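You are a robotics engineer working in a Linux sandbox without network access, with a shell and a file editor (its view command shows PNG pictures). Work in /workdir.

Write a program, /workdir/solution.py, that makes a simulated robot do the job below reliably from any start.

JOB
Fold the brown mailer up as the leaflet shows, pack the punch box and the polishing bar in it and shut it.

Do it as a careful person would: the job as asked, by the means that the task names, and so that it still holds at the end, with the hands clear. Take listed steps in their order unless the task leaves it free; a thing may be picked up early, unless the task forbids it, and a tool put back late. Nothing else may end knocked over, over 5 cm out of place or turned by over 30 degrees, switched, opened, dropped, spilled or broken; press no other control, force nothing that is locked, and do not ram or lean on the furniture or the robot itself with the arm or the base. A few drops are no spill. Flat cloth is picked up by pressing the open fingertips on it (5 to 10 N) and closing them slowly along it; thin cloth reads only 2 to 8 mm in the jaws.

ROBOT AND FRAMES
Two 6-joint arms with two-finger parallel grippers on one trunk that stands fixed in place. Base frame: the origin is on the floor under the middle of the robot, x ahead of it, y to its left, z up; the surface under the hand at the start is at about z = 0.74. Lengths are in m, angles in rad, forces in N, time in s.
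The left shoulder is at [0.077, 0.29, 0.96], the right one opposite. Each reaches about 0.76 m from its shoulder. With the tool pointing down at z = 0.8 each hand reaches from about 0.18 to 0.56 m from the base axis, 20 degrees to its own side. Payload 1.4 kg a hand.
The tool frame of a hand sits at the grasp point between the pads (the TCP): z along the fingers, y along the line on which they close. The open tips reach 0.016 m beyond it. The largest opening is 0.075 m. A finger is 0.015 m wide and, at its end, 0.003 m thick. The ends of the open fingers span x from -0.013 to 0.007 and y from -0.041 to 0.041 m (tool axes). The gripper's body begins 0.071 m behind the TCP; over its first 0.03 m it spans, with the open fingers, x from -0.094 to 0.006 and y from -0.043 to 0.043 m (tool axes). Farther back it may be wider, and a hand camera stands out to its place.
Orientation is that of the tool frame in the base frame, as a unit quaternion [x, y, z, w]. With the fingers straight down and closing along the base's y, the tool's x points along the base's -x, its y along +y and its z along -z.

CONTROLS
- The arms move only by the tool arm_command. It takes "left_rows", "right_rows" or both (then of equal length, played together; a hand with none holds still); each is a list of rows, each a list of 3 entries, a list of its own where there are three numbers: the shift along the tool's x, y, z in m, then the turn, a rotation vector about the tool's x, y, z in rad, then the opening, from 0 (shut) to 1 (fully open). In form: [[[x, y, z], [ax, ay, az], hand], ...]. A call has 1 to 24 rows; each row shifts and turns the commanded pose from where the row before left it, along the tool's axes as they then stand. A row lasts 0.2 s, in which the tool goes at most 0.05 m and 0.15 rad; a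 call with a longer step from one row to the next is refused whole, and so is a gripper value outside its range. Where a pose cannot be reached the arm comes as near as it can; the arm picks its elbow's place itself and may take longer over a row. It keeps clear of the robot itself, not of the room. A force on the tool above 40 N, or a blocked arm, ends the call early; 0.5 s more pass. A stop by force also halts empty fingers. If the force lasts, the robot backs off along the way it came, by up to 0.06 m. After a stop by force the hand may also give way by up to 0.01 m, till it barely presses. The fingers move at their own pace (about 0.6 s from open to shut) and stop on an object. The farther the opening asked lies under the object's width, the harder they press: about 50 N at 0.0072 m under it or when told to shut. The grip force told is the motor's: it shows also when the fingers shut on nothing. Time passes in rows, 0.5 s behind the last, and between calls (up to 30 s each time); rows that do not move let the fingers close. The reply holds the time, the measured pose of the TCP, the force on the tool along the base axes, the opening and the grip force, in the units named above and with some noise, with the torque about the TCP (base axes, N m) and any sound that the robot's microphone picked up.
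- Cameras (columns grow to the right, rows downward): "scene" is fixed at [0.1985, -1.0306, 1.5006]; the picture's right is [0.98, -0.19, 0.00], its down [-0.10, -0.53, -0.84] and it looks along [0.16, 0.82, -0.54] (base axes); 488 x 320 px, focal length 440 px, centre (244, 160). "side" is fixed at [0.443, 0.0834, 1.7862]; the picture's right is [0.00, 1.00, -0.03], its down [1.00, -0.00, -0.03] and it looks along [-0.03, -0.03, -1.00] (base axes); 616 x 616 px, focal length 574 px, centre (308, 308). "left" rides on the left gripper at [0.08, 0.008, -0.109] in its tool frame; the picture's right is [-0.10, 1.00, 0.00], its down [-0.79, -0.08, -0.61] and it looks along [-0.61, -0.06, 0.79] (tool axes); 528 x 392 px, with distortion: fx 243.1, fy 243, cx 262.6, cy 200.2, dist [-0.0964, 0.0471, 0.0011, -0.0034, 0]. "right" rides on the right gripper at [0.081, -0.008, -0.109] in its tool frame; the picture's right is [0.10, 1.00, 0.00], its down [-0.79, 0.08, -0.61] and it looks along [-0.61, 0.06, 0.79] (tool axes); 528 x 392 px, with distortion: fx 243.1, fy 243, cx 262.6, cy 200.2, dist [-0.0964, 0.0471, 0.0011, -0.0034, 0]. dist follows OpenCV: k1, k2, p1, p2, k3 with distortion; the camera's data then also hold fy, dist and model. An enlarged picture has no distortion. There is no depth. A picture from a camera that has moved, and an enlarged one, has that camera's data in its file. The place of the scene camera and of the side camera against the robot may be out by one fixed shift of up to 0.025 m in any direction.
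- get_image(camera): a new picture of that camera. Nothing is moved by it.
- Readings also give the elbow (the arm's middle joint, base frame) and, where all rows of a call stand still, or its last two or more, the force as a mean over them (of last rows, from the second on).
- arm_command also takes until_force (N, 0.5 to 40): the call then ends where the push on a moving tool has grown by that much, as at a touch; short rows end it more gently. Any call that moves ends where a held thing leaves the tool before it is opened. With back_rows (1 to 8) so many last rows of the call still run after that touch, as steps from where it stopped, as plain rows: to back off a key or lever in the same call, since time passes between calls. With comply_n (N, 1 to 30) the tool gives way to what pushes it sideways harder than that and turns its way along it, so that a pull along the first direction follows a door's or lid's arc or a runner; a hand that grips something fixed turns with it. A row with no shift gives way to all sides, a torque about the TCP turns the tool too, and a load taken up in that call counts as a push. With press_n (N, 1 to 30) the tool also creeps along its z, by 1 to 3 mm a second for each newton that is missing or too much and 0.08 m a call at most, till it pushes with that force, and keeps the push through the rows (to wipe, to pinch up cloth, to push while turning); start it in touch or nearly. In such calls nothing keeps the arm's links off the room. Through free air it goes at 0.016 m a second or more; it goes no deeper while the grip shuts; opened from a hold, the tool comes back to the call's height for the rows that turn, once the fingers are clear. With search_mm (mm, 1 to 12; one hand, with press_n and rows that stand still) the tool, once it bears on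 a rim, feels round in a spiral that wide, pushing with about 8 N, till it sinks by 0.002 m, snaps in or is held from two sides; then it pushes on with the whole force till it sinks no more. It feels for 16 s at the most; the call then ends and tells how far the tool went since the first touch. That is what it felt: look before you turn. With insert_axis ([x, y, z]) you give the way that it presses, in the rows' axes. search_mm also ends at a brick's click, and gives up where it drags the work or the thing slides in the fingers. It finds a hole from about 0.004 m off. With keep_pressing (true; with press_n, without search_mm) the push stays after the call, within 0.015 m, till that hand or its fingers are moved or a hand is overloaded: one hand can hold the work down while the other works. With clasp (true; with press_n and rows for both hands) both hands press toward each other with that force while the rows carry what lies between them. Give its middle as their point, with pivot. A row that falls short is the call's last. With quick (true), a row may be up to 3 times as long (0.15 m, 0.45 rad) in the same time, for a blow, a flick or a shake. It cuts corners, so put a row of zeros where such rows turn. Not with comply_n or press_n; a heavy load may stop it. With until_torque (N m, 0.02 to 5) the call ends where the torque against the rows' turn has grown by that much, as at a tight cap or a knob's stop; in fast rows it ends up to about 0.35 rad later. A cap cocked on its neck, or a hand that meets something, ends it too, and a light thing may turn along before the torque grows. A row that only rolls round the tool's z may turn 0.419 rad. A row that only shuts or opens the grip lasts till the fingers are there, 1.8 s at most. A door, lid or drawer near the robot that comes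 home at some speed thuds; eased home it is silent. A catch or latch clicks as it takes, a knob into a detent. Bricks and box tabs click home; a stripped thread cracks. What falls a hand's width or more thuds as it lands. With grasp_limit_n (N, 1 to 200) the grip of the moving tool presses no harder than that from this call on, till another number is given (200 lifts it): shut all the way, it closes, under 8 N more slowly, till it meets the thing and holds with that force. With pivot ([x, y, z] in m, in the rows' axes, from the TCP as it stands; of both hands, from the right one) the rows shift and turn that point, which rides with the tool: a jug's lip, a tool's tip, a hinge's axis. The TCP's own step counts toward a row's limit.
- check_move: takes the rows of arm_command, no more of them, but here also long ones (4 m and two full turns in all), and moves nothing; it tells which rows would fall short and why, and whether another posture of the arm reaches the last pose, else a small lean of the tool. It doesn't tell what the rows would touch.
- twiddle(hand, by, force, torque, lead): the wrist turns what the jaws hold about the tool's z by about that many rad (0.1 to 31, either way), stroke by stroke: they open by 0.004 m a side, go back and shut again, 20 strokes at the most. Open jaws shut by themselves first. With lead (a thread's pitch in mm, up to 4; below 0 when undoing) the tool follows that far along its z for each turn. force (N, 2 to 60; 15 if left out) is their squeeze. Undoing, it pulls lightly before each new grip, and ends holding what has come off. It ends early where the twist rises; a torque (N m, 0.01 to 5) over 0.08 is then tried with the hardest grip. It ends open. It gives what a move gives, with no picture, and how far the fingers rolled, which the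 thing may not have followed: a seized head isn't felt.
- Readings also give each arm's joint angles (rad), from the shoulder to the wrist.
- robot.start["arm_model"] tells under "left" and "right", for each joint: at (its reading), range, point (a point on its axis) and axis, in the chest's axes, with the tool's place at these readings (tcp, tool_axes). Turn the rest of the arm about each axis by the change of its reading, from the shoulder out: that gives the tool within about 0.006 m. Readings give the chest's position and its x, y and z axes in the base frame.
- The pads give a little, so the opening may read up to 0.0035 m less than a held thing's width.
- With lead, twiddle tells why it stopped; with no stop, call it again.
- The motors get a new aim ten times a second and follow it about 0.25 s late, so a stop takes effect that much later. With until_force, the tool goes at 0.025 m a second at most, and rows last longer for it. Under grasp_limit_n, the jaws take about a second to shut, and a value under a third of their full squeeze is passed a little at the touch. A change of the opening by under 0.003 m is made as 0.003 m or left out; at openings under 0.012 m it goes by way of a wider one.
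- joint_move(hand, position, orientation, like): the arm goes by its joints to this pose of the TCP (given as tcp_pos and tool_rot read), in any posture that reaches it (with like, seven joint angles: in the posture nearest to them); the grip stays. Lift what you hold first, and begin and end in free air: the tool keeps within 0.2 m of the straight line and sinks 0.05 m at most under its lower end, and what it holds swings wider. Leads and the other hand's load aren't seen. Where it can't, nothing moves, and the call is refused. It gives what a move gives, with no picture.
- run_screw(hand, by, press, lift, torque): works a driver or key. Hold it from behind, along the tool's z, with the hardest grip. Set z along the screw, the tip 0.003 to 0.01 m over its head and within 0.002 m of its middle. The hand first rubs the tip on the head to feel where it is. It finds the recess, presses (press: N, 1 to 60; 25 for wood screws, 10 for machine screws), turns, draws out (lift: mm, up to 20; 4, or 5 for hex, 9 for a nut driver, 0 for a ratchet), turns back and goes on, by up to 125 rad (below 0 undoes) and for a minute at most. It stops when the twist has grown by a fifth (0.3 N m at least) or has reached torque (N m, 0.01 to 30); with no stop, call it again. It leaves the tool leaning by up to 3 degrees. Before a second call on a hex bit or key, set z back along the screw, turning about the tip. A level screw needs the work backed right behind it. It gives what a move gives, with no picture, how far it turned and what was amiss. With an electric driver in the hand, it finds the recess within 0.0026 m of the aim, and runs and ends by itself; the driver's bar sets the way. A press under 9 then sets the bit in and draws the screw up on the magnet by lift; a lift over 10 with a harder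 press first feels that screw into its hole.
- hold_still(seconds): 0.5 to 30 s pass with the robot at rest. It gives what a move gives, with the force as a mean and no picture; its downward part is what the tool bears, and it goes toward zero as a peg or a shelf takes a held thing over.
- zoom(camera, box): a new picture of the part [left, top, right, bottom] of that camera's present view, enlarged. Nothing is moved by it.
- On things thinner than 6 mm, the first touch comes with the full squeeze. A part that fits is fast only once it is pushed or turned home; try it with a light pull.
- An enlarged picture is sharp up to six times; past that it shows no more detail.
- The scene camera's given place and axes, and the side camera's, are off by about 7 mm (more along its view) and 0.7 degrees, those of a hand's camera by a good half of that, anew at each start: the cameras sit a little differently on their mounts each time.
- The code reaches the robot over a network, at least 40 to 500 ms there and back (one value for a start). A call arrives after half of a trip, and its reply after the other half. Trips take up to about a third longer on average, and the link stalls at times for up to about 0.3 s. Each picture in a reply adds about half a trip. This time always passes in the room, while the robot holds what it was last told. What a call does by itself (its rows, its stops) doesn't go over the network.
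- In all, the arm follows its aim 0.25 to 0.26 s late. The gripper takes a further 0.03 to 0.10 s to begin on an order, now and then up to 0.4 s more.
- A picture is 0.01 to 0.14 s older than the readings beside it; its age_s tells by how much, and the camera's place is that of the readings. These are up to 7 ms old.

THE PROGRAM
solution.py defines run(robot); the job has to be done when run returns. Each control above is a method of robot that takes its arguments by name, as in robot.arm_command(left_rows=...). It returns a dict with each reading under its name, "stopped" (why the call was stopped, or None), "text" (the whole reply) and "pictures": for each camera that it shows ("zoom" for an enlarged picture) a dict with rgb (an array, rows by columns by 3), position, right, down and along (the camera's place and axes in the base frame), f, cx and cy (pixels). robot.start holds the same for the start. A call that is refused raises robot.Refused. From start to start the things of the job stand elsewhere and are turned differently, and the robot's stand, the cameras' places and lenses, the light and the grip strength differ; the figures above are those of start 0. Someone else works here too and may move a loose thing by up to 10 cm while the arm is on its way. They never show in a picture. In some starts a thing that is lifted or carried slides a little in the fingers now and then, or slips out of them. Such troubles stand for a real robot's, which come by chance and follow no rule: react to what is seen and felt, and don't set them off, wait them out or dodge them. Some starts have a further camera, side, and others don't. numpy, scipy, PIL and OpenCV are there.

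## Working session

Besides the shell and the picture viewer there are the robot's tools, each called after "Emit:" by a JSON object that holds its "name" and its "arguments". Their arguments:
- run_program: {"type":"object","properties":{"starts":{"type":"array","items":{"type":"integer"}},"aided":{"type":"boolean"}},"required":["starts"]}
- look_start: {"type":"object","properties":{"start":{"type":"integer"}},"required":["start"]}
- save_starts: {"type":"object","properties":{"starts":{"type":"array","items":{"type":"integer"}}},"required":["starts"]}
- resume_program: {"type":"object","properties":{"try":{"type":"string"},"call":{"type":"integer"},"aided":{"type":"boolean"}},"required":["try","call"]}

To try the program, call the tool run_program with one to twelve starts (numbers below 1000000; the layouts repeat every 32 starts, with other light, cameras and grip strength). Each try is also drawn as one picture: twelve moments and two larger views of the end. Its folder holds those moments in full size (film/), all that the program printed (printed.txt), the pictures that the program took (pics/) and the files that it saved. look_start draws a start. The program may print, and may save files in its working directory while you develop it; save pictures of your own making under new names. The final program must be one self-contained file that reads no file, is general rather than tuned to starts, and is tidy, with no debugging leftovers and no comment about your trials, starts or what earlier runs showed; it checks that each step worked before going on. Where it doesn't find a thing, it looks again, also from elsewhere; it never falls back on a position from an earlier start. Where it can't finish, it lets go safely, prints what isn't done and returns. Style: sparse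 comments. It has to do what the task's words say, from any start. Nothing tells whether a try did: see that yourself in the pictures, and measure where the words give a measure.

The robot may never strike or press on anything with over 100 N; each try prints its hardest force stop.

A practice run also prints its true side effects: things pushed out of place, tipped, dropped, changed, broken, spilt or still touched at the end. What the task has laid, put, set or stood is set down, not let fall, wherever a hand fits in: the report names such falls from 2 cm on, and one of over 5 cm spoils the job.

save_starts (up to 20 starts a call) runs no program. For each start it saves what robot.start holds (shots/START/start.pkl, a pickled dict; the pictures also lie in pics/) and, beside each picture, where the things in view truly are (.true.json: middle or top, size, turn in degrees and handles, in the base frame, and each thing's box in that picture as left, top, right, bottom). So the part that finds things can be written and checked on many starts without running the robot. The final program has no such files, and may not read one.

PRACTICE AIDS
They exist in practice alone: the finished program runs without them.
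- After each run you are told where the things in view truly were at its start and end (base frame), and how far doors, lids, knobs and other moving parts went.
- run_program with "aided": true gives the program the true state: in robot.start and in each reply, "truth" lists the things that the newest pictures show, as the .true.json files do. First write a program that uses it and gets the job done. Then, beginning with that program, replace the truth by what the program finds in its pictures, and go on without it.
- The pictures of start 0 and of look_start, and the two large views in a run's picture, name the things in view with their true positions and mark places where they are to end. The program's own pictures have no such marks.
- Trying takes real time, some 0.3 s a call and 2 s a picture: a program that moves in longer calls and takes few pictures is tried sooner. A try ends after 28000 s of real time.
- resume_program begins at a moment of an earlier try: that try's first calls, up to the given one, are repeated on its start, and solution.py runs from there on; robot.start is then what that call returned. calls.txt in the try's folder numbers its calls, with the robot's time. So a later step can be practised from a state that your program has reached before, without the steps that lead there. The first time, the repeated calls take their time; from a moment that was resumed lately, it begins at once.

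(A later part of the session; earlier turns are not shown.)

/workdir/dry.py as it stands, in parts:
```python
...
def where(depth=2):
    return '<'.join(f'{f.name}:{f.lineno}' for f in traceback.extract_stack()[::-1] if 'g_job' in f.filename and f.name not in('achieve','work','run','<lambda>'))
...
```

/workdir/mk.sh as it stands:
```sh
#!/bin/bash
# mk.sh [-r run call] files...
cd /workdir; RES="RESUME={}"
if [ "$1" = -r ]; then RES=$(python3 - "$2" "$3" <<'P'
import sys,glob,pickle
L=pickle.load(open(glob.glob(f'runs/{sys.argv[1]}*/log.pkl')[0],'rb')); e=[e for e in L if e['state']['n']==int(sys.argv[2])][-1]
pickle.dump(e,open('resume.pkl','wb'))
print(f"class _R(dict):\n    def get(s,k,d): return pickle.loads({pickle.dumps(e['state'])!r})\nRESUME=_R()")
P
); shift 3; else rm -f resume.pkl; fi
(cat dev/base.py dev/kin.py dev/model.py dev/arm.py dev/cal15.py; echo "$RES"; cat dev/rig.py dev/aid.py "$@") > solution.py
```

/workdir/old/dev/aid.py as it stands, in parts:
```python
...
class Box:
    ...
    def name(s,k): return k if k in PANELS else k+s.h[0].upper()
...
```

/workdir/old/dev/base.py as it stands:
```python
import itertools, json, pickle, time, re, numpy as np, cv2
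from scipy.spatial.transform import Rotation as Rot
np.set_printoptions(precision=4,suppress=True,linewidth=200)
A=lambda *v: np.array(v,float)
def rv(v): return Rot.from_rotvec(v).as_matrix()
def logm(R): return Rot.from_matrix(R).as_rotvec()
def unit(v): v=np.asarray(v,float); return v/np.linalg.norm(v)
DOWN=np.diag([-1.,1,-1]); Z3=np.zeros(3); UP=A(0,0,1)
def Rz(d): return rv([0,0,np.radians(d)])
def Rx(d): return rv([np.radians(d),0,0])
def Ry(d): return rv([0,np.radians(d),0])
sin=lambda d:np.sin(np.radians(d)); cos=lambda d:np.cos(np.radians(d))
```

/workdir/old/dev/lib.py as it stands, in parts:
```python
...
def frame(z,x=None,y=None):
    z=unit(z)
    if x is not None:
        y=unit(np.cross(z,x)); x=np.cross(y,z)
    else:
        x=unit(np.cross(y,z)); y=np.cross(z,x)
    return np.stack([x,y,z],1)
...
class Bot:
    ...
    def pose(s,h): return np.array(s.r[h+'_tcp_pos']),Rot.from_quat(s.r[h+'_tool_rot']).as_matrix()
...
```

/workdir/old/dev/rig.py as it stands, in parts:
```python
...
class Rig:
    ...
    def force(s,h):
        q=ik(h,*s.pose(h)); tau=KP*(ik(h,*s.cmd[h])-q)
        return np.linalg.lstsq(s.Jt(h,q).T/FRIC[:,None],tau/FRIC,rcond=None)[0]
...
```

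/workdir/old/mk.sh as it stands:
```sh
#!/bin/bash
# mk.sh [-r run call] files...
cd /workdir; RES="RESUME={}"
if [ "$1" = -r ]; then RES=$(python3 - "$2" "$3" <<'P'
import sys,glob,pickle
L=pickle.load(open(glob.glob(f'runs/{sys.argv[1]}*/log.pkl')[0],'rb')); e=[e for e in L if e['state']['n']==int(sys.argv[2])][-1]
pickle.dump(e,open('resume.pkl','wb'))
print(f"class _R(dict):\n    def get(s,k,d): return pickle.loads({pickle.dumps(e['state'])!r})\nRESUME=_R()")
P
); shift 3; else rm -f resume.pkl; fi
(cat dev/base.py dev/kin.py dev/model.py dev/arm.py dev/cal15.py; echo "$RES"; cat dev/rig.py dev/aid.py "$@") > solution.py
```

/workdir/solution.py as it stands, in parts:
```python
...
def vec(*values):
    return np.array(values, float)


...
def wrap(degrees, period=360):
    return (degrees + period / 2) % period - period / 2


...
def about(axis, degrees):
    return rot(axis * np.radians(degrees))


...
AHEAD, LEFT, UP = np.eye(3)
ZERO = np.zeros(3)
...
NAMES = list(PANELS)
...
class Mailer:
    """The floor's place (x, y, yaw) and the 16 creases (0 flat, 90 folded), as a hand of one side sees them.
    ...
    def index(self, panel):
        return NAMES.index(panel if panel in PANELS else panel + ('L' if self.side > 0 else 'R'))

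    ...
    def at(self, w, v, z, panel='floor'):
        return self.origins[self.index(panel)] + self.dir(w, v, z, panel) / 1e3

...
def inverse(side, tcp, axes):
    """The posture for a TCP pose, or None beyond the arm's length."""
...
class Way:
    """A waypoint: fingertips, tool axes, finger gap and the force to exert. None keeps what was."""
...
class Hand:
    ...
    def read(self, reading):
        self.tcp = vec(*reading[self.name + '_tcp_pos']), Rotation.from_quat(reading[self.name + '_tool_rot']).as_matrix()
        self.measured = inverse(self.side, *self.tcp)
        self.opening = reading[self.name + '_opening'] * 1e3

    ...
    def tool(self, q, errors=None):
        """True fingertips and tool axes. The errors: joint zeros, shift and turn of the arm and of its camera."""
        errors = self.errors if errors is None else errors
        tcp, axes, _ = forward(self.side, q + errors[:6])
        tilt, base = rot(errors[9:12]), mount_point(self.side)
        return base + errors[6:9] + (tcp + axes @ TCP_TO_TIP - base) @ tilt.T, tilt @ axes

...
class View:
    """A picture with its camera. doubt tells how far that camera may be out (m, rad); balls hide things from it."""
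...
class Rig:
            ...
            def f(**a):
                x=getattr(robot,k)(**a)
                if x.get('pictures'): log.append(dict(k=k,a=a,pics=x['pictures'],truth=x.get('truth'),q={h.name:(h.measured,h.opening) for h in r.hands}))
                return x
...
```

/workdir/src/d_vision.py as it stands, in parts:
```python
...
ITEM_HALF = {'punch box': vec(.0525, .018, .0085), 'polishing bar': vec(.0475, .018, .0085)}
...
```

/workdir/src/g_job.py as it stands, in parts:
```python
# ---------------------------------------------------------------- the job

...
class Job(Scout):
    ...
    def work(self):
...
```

```bash
cd /workdir; ls runs/062_start1/pics | head -20; ls runs/062_start1/pics | wc -l; cat runs/062_start1/pics/004_zoom.json; echo; tail -3 runs/062_start1/calls.txt; grep -n "log.pkl\|def save\|def call\|def _" -A3 old/dev/rig.py | head -60
```

```text
000_left.json
000_left.png
000_right.json
000_right.png
000_scene.json
000_scene.png
000_side.json
000_side.png
002_scene.json
002_scene.png
003_side.json
003_side.png
004_zoom.json
004_zoom.png
005_zoom.json
005_zoom.png
007_left.json
007_left.png
010_left.json
010_left.png
66
{"position": [0.2717, 1.3828, 1.8495], "right": [-0.9951, -0.0987, 0.0], "down": [-0.0591, 0.5956, -0.8011], "along": [0.0791, -0.7972, -0.5986], "f": 1915.4, "cx": 274.5, "cy": 62.0, "age_s": 0.072}
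55 79.6 s get_image
56 84.1 s arm_command
57 84.2 s get_image
3:    def __init__(s,p=None,R=None,g=None,F=None,a=None): s.p,s.R,s.g,s.F,s.a=p,R,g,F,a
4-def corner(R,n,g=0):
5-    """From the middle of the fingertips to their corner that lies farthest against the normal n."""
6-    m=R.T@n; soft=lambda x:np.clip(x/.08,-1,1)
--
9:    def __init__(s,robot):
10-        s.robot=robot; s.log=[]; s.cmd={}; s.nom={}; s.slack={}; s.truth={}; s.hint={}; s.r=robot.start
11-        for h in SIDE: s.sync(h)
12-        s.grip={h:min(1,s.r[h+'_opening']/.075) for h in SIDE}; s.n=0
--
83:    def save(s): pickle.dump(s.log,open('log.pkl','wb'))
```

```bash
cd /workdir; cat > dev/hook.py <<'P'


# ================================================================ development hook
import base64, pickle, traceback, time, builtins
np.set_printoptions(precision=1, suppress=True, linewidth=250)
LONG = {'front': 'front wall', 'back': 'back wall', 'lid': 'lid', 'tuck': 'tuck flap'}
MID = {'front': (0, -76.8), 'back': (0, 77.2), 'lid': (0, 152.4), 'tuck': (0, 224)}
for n_, w_, s_ in (('L', 'left', -1), ('R', 'right', 1)):
    for k_, v_, m_ in (('front_ear', 'front ear', (95.5, -75.5)), ('back_ear', 'back ear', (95.5, 75.5)), ('outer', 'outer wall', (108, 0)),
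                       ('top', 'wall top', (140.8, 0)), ('inner', 'inner wall', (172.9, 0)), ('wing', 'lid wing', (88.3, 152.3))):
        LONG[k_ + n_] = w_ + ' ' + v_
        MID[k_ + n_] = (s_ * m_[0], m_[1])
LONG = {k: 'brown mailer ' + v for k, v in LONG.items()}
SHORT = {k: k.replace('front_ear', 'fe').replace('back_ear', 'be').replace('outer', 'o').replace('inner', 'i').replace('top', 't').replace('wing', 'w') for k in NAMES}


def true_state(T, fresh=None):
    m = T['brown mailer']
    creases = [T[LONG[k]]['now'] if LONG[k] in T else 0 for k in NAMES[1:]]
    M = Mailer([0, 0, 0, *creases])
    names = [k for k in NAMES[1:] if LONG[k] in (fresh or T)]
    src = np.array([[0, 0]] + [M.at(*MID[k], 0, k)[:2] for k in names])
    dst = np.array([m['centre'][:2]] + [T[LONG[k]]['centre'][:2] for k in names])
    w = np.array([2.] + [1 if abs(M.axes[M.index(k)][2, 2]) > .99 else .3 for k in names])[:, None]
    x = least_squares(lambda x: np.r_[((src @ about(UP, x[2])[:2, :2].T + x[:2] - dst) * w).ravel(), .0015 * (x[2] - m['yaw'])], [*m['centre'][:2], m['yaw']]).x
    return np.r_[x, creases]


def short(state, ref=None, tol=1.5):
    s = f'{state[0] * 1e3:.0f},{state[1] * 1e3:.0f},{state[2]:.1f}'
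    return s + ''.join(f' {SHORT[k]}={v:.0f}' for i, (k, v) in enumerate(zip(NAMES[1:], state[3:])) if abs(v - (0 if ref is None else ref[3 + i])) > tol)


class Spy:
    def __init__(s, robot):
        s.robot, s.start, s.n, s.T, s.fresh, s.job = robot, robot.start, 0, {}, {}, None
        s.trace, s.last, s.frame, s.t = open('trace.txt', 'w'), np.zeros(19), (ZERO, ZERO), 0
        s.items = {}
        s.see(robot.start)

    def see(s, r):
        s.t = r.get('time', s.t)
        if r.get('truth'):
            s.fresh = {t['name']: t for t in r['truth']}
            s.T.update(s.fresh)

    def cal(s, pose):
        a, b = s.frame
        turn = b[2] - a[2]
        return vec(*(b[:2] + about(UP, turn)[:2, :2] @ (vec(*pose[:2]) - a[:2])), wrap(pose[2] + turn))

    def state(s):
        if 'brown mailer' not in s.T:
            return None
        st = true_state(s.T, s.fresh)
        st[:3] = s.cal(st[:3])
        return st

    def __getattr__(s, name):
        def call(**a):
            r = getattr(s.robot, name)(**a)
            s.n += 1
            s.see(r)
            w = '<'.join(f'{f.name}:{f.lineno - OFFSET if f.lineno > OFFSET else ""}' for f in traceback.extract_stack()[::-1]
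                         if f.filename == traceback.extract_stack()[-1].filename and f.name not in ('call', 'go', 'achieve', 'work', 'run', '<lambda>', '<listcomp>', '<module>', 'picture', 'look_'))
            x = f'#{s.n} {s.t:.0f}s {w}'
            if name in ('arm_command', 'hold_still'):
                st = s.state()
                if st is not None:
                    t = s.T['brown mailer']
                    x += ' | ' + short(st, s.last) + (f' tilt{t["tilt"]}' if t['tilt'] else '')
                    s.last = np.where(np.abs(st - s.last) > 1.5, st, s.last)
                    for k in ITEM_HALF:
                        if k in s.T and (p := (*s.T[k]['centre'], s.T[k]['yaw'], s.T[k].get('tilt'))) != s.items.get(k):
                            s.items[k] = p
                            x += f' {k[:3]}{p}'
                M = Mailer(st) if st is not None else s.job.mailer
                for h in s.job.hands:
                    if h.name + '_rows' in a or h.way.force.any():
                        q = inverse(h.side, vec(*r[h.name + '_tcp_pos']), Rotation.from_quat(r[h.name + '_tool_rot']).as_matrix())
                        tip = h.tool(q)[0]
                        R, o = (M.axes[0], M.origins[0]) if M else (np.eye(3), ZERO)
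                        ints = lambda v: ','.join(f'{e:.0f}' for e in v)
                        x += f' |{h.name[0]} {ints((tip - o) @ R * 1e3)} e{ints((tip - h.way.tip) @ R * 1e3)} F{ints(vec(*r[h.name + "_contact_force"]) @ R)} o{r[h.name + "_opening"] * 1e3:.0f}'
                x += ''.join(f' {k}={r[k]}' for k in r if k in ('stopped', 'heard') and r[k] or 'out of reach' in k)
            else:
                x += ' ' + a.get('camera', '')
            s.trace.write(x + '\n')
            s.trace.flush()
            return r
        return call


def print(*a):
    builtins.print(f'#{SPY.n}', *a)
    SPY.trace.write('>>> ' + ' '.join(map(str, a)) + '\n')


def plain(o):
    if isinstance(o, Way):
        return ('Way', {k: plain(v) for k, v in vars(o).items()})
    if isinstance(o, Mailer):
        return ('Mailer', (o.state, o.side))
    if isinstance(o, Hand):
        return ('Hand', o.name)
    if isinstance(o, View):
        return ('View', {k: v for k, v in vars(o).items() if k not in ('rgb', 'warmth', 'card', 'depth')})
    if isinstance(o, dict):
        return ('dict', [(plain(k), plain(v)) for k, v in o.items()])
    if isinstance(o, (list, tuple)):
        return (type(o).__name__, [plain(v) for v in o])
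    return ('is', o)


def rich(p, job):
    kind, v = p
    if kind == 'Way':
        return Way(**{k: rich(e, job) for k, e in v.items()})
    if kind == 'Mailer':
        return Mailer(*v)
    if kind == 'Hand':
        return getattr(job, v)
    if kind == 'View':
        o = View.__new__(View)
        vars(o).update(v)
        return o
    if kind == 'dict':
        return {rich(k, job): rich(e, job) for k, e in v}
    if kind in ('list', 'tuple'):
        return dict(list=list, tuple=tuple)[kind](rich(e, job) for e in v)
    return v


real_track = track
LOG = dict(looks=[], states=[], views=[])


def track(views, mailer, worked, *more):
    truth = SPY.state()
    entry = dict(n=SPY.n, calls=[v.call for v in views], prior=mailer.state, side=mailer.side, worked=list(worked), truth=truth, more=more,
                 T=dict(SPY.T), fresh=list(SPY.fresh), frame=SPY.frame)
    LOG['looks'].append(entry)
    t0 = time.process_time()
    found = real_track(views, mailer, worked, *more) if truth is None or CFG.get('real') else None
    entry['found'] = found and found.state
    if truth is not None and not CFG.get('real'):
        found = Mailer(truth, mailer.side)
    note = ''
    if truth is not None and CFG.get('real') and found:
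        d = found.state - truth
        d[2] = wrap(d[2])
        note = ' ERR ' + short(d, tol=3.5)
    x = f'look {short(found.state, mailer.state, 2.5) if found else None}{note} ({time.process_time() - t0:.1f}s)'
    print(x) if CFG.get('looks', 1) else SPY.trace.write(x + '\n')
    return found


class Dev(Job):
    def picture(s, camera, points=None):
        v = Job.picture(s, camera, points)
        v.call = SPY.n
        LOG['views'].append(dict(plain(v)[1], grey=s.greys.get(camera, np.full(3, 128, 'f4')), q=[h.measured for h in s.hands]))
        return v

    def survey(s):
        Job.survey(s)
        x = ''
        if SPY.T:
            SPY.fresh = SPY.T
            SPY.frame = true_state(SPY.T)[:3], s.mailer.pose.copy()
            x = f' true {short(SPY.frame[0])}' + ''.join(f' {k[:3]} err {(p - SPY.cal((*SPY.T[k]["centre"][:2], SPY.T[k]["yaw"]))) * (1e3, 1e3, 1)}' for k, p in s.items.items() if k in SPY.T)
        print(f'survey {short(s.mailer.state)} edge {s.edge:.3f} widths', *[f'{w:.3f}' for w in s.widths.values()], s.fixed, x)

    def stages(s):
        return list(Job.stages(s))

    def achieve(s, goal, *a):
        k = s.count = s.count + 1
        if k < CFG.get('first', 0):
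            return True
        if k >= CFG.get('last', 99):
            raise KeyboardInterrupt
        skip = ('robot', 'random', 'hands', 'left', 'right', 'views', 'count')
        LOG['states'].append(dict(stage=k, n=SPY.n, frame=SPY.frame, T=dict(SPY.T), hands=[plain(dict(vars(h))) for h in s.hands],
                                  job=plain({k: v for k, v in vars(s).items() if k not in skip})))
        ok = Job.achieve(s, goal, *a)
        print(f'{SPY.t:.0f}s stage {k} {goal}:', 'ok' if ok else 'FAILED')
        return ok


def run(robot):
    global SPY
    SPY = Spy(robot)
    if 'resume' in CFG:
        state = pickle.loads(base64.b64decode(CFG['resume']))
        SPY.start = dict(robot.start, pictures={})
        SPY.n, SPY.frame, SPY.T, CFG['first'] = state['n'], state['frame'], {**state['T'], **SPY.T} if CFG.get('aided', 1) else {}, state['stage']
    job = SPY.job = Dev(SPY)
    job.count = -1
    if 'resume' in CFG:
        vars(job).update(rich(state['job'], job))
        for h, d in zip(job.hands, state['hands']):
            vars(h).update(rich(d, job))
    if CFG.get('noside'):
        job.lenses.pop('side', None)
        job.fixed = [c for c in job.fixed if c != 'side']
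    try:
        job.work()
    except KeyboardInterrupt:
        pass
    except Exception:
        print(traceback.format_exc()[-900:])
    finally:
        pickle.dump(LOG, open('log.pkl', 'wb'))
P
cat > mk.py <<'P'
"""mk.py [final] [key=value ...] [from=run:stage]  -> solution.py"""
import sys,glob,pickle,base64
src=''.join(open(f).read() for f in sorted(glob.glob('/workdir/src/[a-g]*.py'))).rstrip()+'\n'
if sys.argv[1:]==['final']: open('/workdir/solution.py','w').write(src); sys.exit()
cfg={}
for a in sys.argv[1:]:
    k,v=a.split('=')
    if k=='from':
        run,stage=v.split(':'); d,=glob.glob(f'/workdir/runs/{run}*' if '_' not in run else f'/workdir/runs/{run}')
        st=[s for s in pickle.load(open(d+'/log.pkl','rb'))['states'] if s['stage']==int(stage)][0]
        cfg['resume']=base64.b64encode(pickle.dumps(st)).decode(); print('resume',d.split('/')[-1],'call',st['n'])
    else: cfg[k]=eval(v)
off=src[:src.index('# ---------------------------------------------------------------- the job')].count('\n')
open('/workdir/solution.py','w').write(src+f'\nOFFSET = {off}\nCFG = {cfg!r}\n'+open('/workdir/dev/hook.py').read())
P
rm mk.sh; for f in src/*.py; do tail -c 30 $f | od -c | tail -3 | head -2; done; python3 mk.py last=1; python3 -c "import solution"
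```

```text
0000000   t   s       -       e   y   e   )   [   :   ,       N   o   n
0000020   e   ]   )   )   .   a   n   y   (   1   )  \n  \n  \n
0000000       M   a   i   l   e   r   (   [   *   p   o   s   e   ]    
0000020   +       [   0   ]       *       1   6   )  \n  \n  \n
0000000   d   (   W   a   y   (   t   i   p   ,       a   x   e   s   ,
0000020       g   a   p   ,       Z   E   R   O   )   )  \n  \n
0000000   n   (   .   3   5   ,       c   h   a   n   g   e   .   m   a
0000020   x   (   )       *       .   9   )   )   ]  \n  \n  \n
0000000   ,       -   1   )  \n                                        
0000020           s   e   l   f   .   g   o   (   )  \n  \n  \n
0000000   m   a   i   l   e   r       c   a   n   n   o   t       b   e
0000020       m   a   d   e       o   u   t   '   )  \n  \n  \n
0000000   r   o   b   o   t   )   :  \n                   J   o   b   (
0000020   r   o   b   o   t   )   .   w   o   r   k   (   )  \n
```

```bash
cd /workdir; python3 mk.py last=4
```

```text
(no output)
```

Emit:
{"name": "run_program", "arguments": {"starts": [15,0,6], "aided": true}}

```text
start 15: the program ran to its end; ended at 295 s after 172 calls; force stops 0; side effects: none; picture: runs/063_start15/film.png
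truly, at the start (base frame, m): brown mailer middle [0.432, 0.01, 0.741], turned -82.0 degrees; punch box middle [0.43, 0.319, 0.748], turned -140.0 degrees; brown mailer inside top [0.436, 0.011, 0.743], turned -82.0 degrees; polishing bar middle [0.533, -0.288, 0.748], turned -51.0 degrees; brown mailer left front ear middle [0.343, 0.093, 0.741], turned to -0.0 degrees (shut 90.0, open 0.0); brown mailer left outer wall middle [0.416, 0.117, 0.741], turned to -0.0 degrees (shut 90.0, open 0.0); brown mailer left wall top middle [0.411, 0.149, 0.741], turned to -0.0 degrees (shut 90.0, open 0.0); brown mailer left inner wall middle [0.407, 0.181, 0.741], turned to -0.0 degrees (shut 90.0, open 0.0); brown mailer front wall middle [0.356, -0.001, 0.741], turned to 0.0 degrees (shut 90.0, open 0.0); brown mailer left back ear middle [0.493, 0.116, 0.741], turned to 0.0 degrees (shut 90.0, open 0.0); brown mailer right front ear middle [0.372, -0.096, 0.741], turned to -0.0 degrees (shut 90.0, open 0.0); brown mailer back wall middle [0.509, 0.021, 0.741], turned to -0.0 degrees (shut 90.0, open 0.0); brown mailer right outer wall middle [0.448, -0.097, 0.741], turned to -0.0 degrees (shut 90.0, open 0.0); brown mailer left lid wing middle [0.57, 0.12, 0.741], turned to 0.0 degrees (shut 90.0, open 0.0); brown mailer right wall top middle [0.453, -0.129, 0.741], turned to -0.0 degrees (shut 90.0, open 0.0); brown mailer right back ear middle [0.521, -0.073, 0.741], turned to 0.0 degrees (shut 90.0, open 0.0)
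truly, at the end (base frame, m): brown mailer middle [0.448, 0.045, 0.742], turned -26.0 degrees; punch box middle [0.483, 0.413, 0.748], turned 150.0 degrees; brown mailer inside top [0.45, 0.049, 0.743], turned -26.0 degrees; polishing bar middle [0.537, -0.357, 0.748], turned 0.0 degrees; brown mailer left lid wing middle [0.435, 0.219, 0.753], turned to 0.3 degrees (shut 90.0, open 0.0); brown mailer left back ear middle [0.396, 0.155, 0.742], turned to 0.4 degrees (shut 90.0, open 0.0); brown mailer left inner wall middle [0.293, 0.121, 0.742], turned to -0.0 degrees (shut 90.0, open 0.0); brown mailer left wall top middle [0.322, 0.107, 0.742], turned to -0.0 degrees (shut 90.0, open 0.0); brown mailer tuck flap middle [0.545, 0.243, 0.77], turned to 0.6 degrees (shut 90.0, open 0.0); brown mailer left outer wall middle [0.351, 0.092, 0.742], turned to -0.1 degrees (shut 90.0, open 0.0); brown mailer lid middle [0.515, 0.181, 0.753], turned to 14.3 degrees (shut 90.0, open 0.0); brown mailer left front ear middle [0.339, 0.038, 0.769], turned to -1.4 degrees (shut 90.0, open 0.0); brown mailer back wall middle [0.482, 0.114, 0.742], turned to -0.3 degrees (shut 90.0, open 0.0); brown mailer front wall middle [0.425, -0.003, 0.77], turned to 78.3 degrees (shut 90.0, open 0.0); brown mailer right front ear middle [0.511, -0.044, 0.769], turned to 1.5 degrees (shut 90.0, open 0.0); white tray middle [0.5, -0.56, 0.752], turned -90.0 degrees
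truly, parts that move: brown mailer left front ear turns from 90 (shut) to 0 (open) degrees: -0 at the start, -1.4 to 0.3 on the way, -1.4 at the end; brown mailer left outer wall turns from 90 (shut) to 0 (open) degrees: -0 at the start, -0.1 to -0 on the way, -0.1 at the end; brown mailer left wall top turns from 90 (shut) to 0 (open) degrees: -0 at the start, -0 to -0 on the way, -0 at the end; brown mailer left inner wall turns from 90 (shut) to 0 (open) degrees: -0 at the start, -0 to -0 on the way, -0 at the end; brown mailer front wall turns from 90 (shut) to 0 (open) degrees: 0 at the start, 0 to 135.5 on the way, 78.3 at the end; brown mailer left back ear turns from 90 (shut) to 0 (open) degrees: 0 at the start, 0 to 0.4 on the way, 0.4 at the end; brown mailer right front ear turns from 90 (shut) to 0 (open) degrees: -0 at the start, -1.5 to 1.6 on the way, 1.5 at the end; brown mailer back wall turns from 90 (shut) to 0 (open) degrees: -0 at the start, -0.3 to 3 on the way, -0.3 at the end
#48 survey 434,5,-81.8 edge 0.302 widths 0.464 0.454 ['scene', 'side']  true 432,10,-81.5 pun err [-0.3 -1.9  0.3] pol err [-0.4  0.3  0.3]
#48 71s stage 0 find the blank and the items: ok
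#81 look 434,5,-81.8 (0.0s)
#89 look 412,-18,-30.2 (0.0s)
#98 look 441,-16,-0.1 (0.0s)
#111 look 441,-16,-0.1 (0.0s)
#125 look 441,-16,-0.1 (0.0s)
#125 215s stage 1 raise the lid: ok
#141 look 450,40,-26.4 (0.0s)
#141 259s stage 2 fold the front wall: ok
#141 fold the back wall: the right arm cannot reach
#148 look 450,40,-26.4 (0.0s)
#148 fold the back wall: the right arm cannot reach
#155 look 450,40,-26.4 (0.0s)
#155 fold the back wall: the right arm cannot reach
#162 look 450,40,-26.4 (0.0s)
#162 fold the back wall: the right arm cannot reach
#169 look 450,40,-26.4 (0.0s)
#169 286s stage 3 fold the back wall: FAILED
#169 not done: fold the back wall, fold the left ears, fold the right ears, lock the right side wall, lock the left side wall, pack the punch box, pack the polishing bar, fold the right wing, fold the tuck flap, fold the left wing, shut the lid

start 0: the program ran to its end; ended at 305 s after 146 calls; force stops 0; side effects: none; picture: runs/063_start0/film.png
truly, at the start (base frame, m): brown mailer middle [0.44, 0.008, 0.741], turned -121.0 degrees; punch box middle [0.474, 0.32, 0.748], turned -146.0 degrees; brown mailer inside top [0.444, 0.006, 0.743], turned -121.0 degrees; polishing bar middle [0.347, -0.271, 0.748], turned 19.0 degrees; brown mailer front wall middle [0.375, 0.047, 0.741], turned to 0.0 degrees (shut 90.0, open 0.0); brown mailer left front ear middle [0.425, 0.128, 0.741], turned to -0.0 degrees (shut 90.0, open 0.0); brown mailer right front ear middle [0.326, -0.035, 0.741], turned to -0.0 degrees (shut 90.0, open 0.0); brown mailer right inner wall middle [0.351, -0.14, 0.741], turned to -0.0 degrees (shut 90.0, open 0.0); brown mailer right wall top middle [0.367, -0.113, 0.741], turned to -0.0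 degrees (shut 90.0, open 0.0); brown mailer right outer wall middle [0.384, -0.085, 0.741], turned to -0.0 degrees (shut 90.0, open 0.0); brown mailer left outer wall middle [0.496, 0.1, 0.741], turned to -0.0 degrees (shut 90.0, open 0.0); brown mailer left wall top middle [0.513, 0.128, 0.741], turned to -0.0 degrees (shut 90.0, open 0.0); brown mailer left inner wall middle [0.53, 0.155, 0.741], turned to -0.0 degrees (shut 90.0, open 0.0); brown mailer right back ear middle [0.455, -0.113, 0.741], turned to 0.0 degrees (shut 90.0, open 0.0); brown mailer back wall middle [0.506, -0.032, 0.741], turned to -0.0 degrees (shut 90.0, open 0.0); brown mailer left back ear middle [0.554, 0.05, 0.741], turned to 0.0 degrees (shut 90.0, open 0.0)
truly, at the end (base frame, m): brown mailer middle [0.43, 0.004, 0.741], turned -90.0 degrees; punch box middle [0.472, 0.366, 0.748], turned -180.0 degrees; brown mailer inside top [0.434, 0.004, 0.743], turned -90.0 degrees; polishing bar middle [0.281, -0.289, 0.748], turned 60.0 degrees; brown mailer left lid wing middle [0.487, 0.093, 0.844], turned to 0.3 degrees (shut 90.0, open 0.0); brown mailer tuck flap middle [0.483, 0.004, 0.916], turned to 0.3 degrees (shut 90.0, open 0.0); brown mailer left front ear middle [0.377, 0.099, 0.769], turned to 1.4 degrees (shut 90.0, open 0.0); brown mailer lid middle [0.488, 0.004, 0.845], turned to 17.3 degrees (shut 90.0, open 0.0); brown mailer front wall middle [0.377, 0.004, 0.77], turned to 78.5 degrees (shut 90.0, open 0.0); brown mailer left back ear middle [0.484, 0.1, 0.769], turned to -0.5 degrees (shut 90.0, open 0.0); brown mailer left outer wall middle [0.43, 0.112, 0.742], turned to 0.4 degrees (shut 90.0, open 0.0); brown mailer left wall top middle [0.43, 0.145, 0.742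], turned to 1.2 degrees (shut 90.0, open 0.0); brown mailer left inner wall middle [0.43, 0.177, 0.743], turned to 0.1 degrees (shut 90.0, open 0.0); brown mailer right lid wing middle [0.488, -0.084, 0.845], turned to 0.2 degrees (shut 90.0, open 0.0); brown mailer back wall middle [0.484, 0.004, 0.77], turned to 76.9 degrees (shut 90.0, open 0.0); brown mailer right front ear middle [0.377, -0.092, 0.769], turned to -1.4 degrees (shut 90.0, open 0.0)
truly, parts that move: brown mailer front wall turns from 90 (shut) to 0 (open) degrees: 0 at the start, 0 to 135.6 on the way, 78.5 at the end; brown mailer left front ear turns from 90 (shut) to 0 (open) degrees: -0 at the start, -2.9 to 1.7 on the way, 1.4 at the end; brown mailer right front ear turns from 90 (shut) to 0 (open) degrees: -0 at the start, -1.6 to 0.2 on the way, -1.4 at the end; brown mailer right inner wall turns from 90 (shut) to 0 (open) degrees: -0 at the start, -0 to 0.2 on the way, 0.2 at the end; brown mailer right wall top turns from 90 (shut) to 0 (open) degrees: -0 at the start, -0 to 0.5 on the way, 0.4 at the end; brown mailer right outer wall turns from 90 (shut) to 0 (open) degrees: -0 at the start, -0.1 to 0.3 on the way, 0.1 at the end; brown mailer left outer wall turns from 90 (shut) to 0 (open) degrees: -0 at the start, -1.1 to 3.3 on the way, 0.4 at the end; brown mailer left wall top turns from 90 (shut) to 0 (open) degrees: -0 at the start, -0 to 1.5 on the way, 1.2 at the end
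#48 survey 442,3,-121.6 edge 0.252 widths 0.414 0.452 ['scene', 'side']  true 440,8,-121.2 pun err [ 0.6 -2.   0.4] pol err [  0.7   1.4 180.7]
#48 81s stage 0 find the blank and the items: ok
#75 look 442,4,-121.6 (0.0s)
#83 look 421,2,-154.5 (0.0s)
#92 look 414,15,-177.0 (0.0s)
#98 look 415,15,-177.0 (0.0s)
#113 look 414,15,-177.0 (0.0s)
#113 204s stage 1 raise the lid: ok
#129 look 421,-41,-153.7 (0.0s)
#129 252s stage 2 fold the front wall: ok
#146 look 432,0,-90.3 (0.0s)
#146 304s stage 3 fold the back wall: ok

start 6: the program ran to its end; ended at 468 s after 261 calls; force stops 0; side effects: none; picture: runs/063_start6/film.png
truly, at the start (base frame, m): brown mailer middle [0.346, -0.051, 0.741], turned -134.0 degrees; punch box middle [0.283, 0.164, 0.748], turned 22.0 degrees; brown mailer inside top [0.349, -0.053, 0.743], turned -134.0 degrees; polishing bar middle [0.333, -0.348, 0.748], turned 156.0 degrees; brown mailer front wall middle [0.291, 0.002, 0.741], turned to 0.0 degrees (shut 90.0, open 0.0); brown mailer left front ear middle [0.358, 0.071, 0.741], turned to -0.0 degrees (shut 90.0, open 0.0); brown mailer right front ear middle [0.226, -0.068, 0.741], turned to -0.0 degrees (shut 90.0, open 0.0); brown mailer left outer wall middle [0.421, 0.027, 0.741], turned to -0.0 degrees (shut 90.0, open 0.0); brown mailer left wall top middle [0.444, 0.051, 0.741], turned to -0.0 degrees (shut 90.0, open 0.0); brown mailer right back ear middle [0.335, -0.172, 0.741], turned to 0.0 degrees (shut 90.0, open 0.0); brown mailer right outer wall middle [0.272, -0.129, 0.741], turned to -0.0 degrees (shut 90.0, open 0.0); brown mailer left inner wall middle [0.466, 0.074, 0.741], turned to -0.0 degrees (shut 90.0, open 0.0); brown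 mailer right lid wing middle [0.396, -0.22, 0.741], turned to 0.0 degrees (shut 90.0, open 0.0); brown mailer right inner wall middle [0.227, -0.176, 0.741], turned to -0.0 degrees (shut 90.0, open 0.0); brown mailer right wall top middle [0.249, -0.153, 0.741], turned to -0.0 degrees (shut 90.0, open 0.0); brown mailer back wall middle [0.402, -0.104, 0.741], turned to -0.0 degrees (shut 90.0, open 0.0)
truly, at the end (base frame, m): brown mailer middle [0.437, -0.004, 0.741], turned -91.0 degrees; punch box middle [0.276, 0.283, 0.748], turned 90.0 degrees; brown mailer inside top [0.441, -0.004, 0.743], turned -91.0 degrees; polishing bar middle [0.333, -0.327, 0.748], turned 172.0 degrees; brown mailer tuck flap middle [0.486, -0.005, 0.916], turned to 0.5 degrees (shut 90.0, open 0.0); brown mailer left front ear middle [0.385, 0.093, 0.769], turned to -1.3 degrees (shut 90.0, open 0.0); brown mailer left lid wing middle [0.495, 0.084, 0.844], turned to 0.3 degrees (shut 90.0, open 0.0); brown mailer front wall middle [0.384, -0.003, 0.77], turned to 78.9 degrees (shut 90.0, open 0.0); brown mailer right lid wing middle [0.492, -0.093, 0.844], turned to 0.2 degrees (shut 90.0, open 0.0); brown mailer lid middle [0.493, -0.005, 0.845], turned to 18.5 degrees (shut 90.0, open 0.0); brown mailer right front ear middle [0.382, -0.098, 0.769], turned to -1.2 degrees (shut 90.0, open 0.0); brown mailer left outer wall middle [0.438, 0.104, 0.742], turned to 0.3 degrees (shut 90.0, open 0.0); brown mailer left back ear middle [0.492, 0.091, 0.769], turned to -0.6 degrees (shut 90.0, open 0.0); brown mailer left wall top middle [0.439, 0.137, 0.742], turned to 1.2 degrees (shut 90.0, open 0.0); brown mailer back wall middle [0.491, -0.005, 0.77], turned to 77.0 degrees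 (shut 90.0, open 0.0); brown mailer left inner wall middle [0.439, 0.169, 0.743], turned to 0.1 degrees (shut 90.0, open 0.0)
truly, parts that move: brown mailer front wall turns from 90 (shut) to 0 (open) degrees: 0 at the start, 0 to 135.3 on the way, 78.9 at the end; brown mailer left front ear turns from 90 (shut) to 0 (open) degrees: -0 at the start, -1.5 to 0.3 on the way, -1.3 at the end; brown mailer right front ear turns from 90 (shut) to 0 (open) degrees: -0 at the start, -1.2 to 0.3 on the way, -1.2 at the end; brown mailer left outer wall turns from 90 (shut) to 0 (open) degrees: -0 at the start, -1 to 2.8 on the way, 0.3 at the end; brown mailer left wall top turns from 90 (shut) to 0 (open) degrees: -0 at the start, -0 to 1.6 on the way, 1.2 at the end; brown mailer right back ear turns from 90 (shut) to 0 (open) degrees: 0 at the start, -0.2 to 0.3 on the way, -0.2 at the end; brown mailer right outer wall turns from 90 (shut) to 0 (open) degrees: -0 at the start, -0 to 0.4 on the way, 0.4 at the end; brown mailer left inner wall turns from 90 (shut) to 0 (open) degrees: -0 at the start, -0 to 0.1 on the way, 0.1 at the end
#49 survey 343,-47,-132.8 edge 0.194 widths 0.372 0.494 ['scene', 'side']  true 346,-51,-133.6 pun err [-1.2 -2.8 -0.3] pol err [  3.6   6.8 -12.3]
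#49 69s stage 0 find the blank and the items: ok
#138 look 343,-48,-132.9 (0.0s)
#147 look 389,26,-173.7 (0.0s)
#156 look 402,18,177.2 (0.0s)
#214 look 402,17,177.1 (0.0s)
#228 look 402,17,177.2 (0.0s)
#228 375s stage 1 raise the lid: ok
#244 look 421,-38,-153.5 (0.0s)
#244 418s stage 2 fold the front wall: ok
#261 look 433,1,-89.9 (0.0s)
#261 467s stage 3 fold the back wall: ok
```

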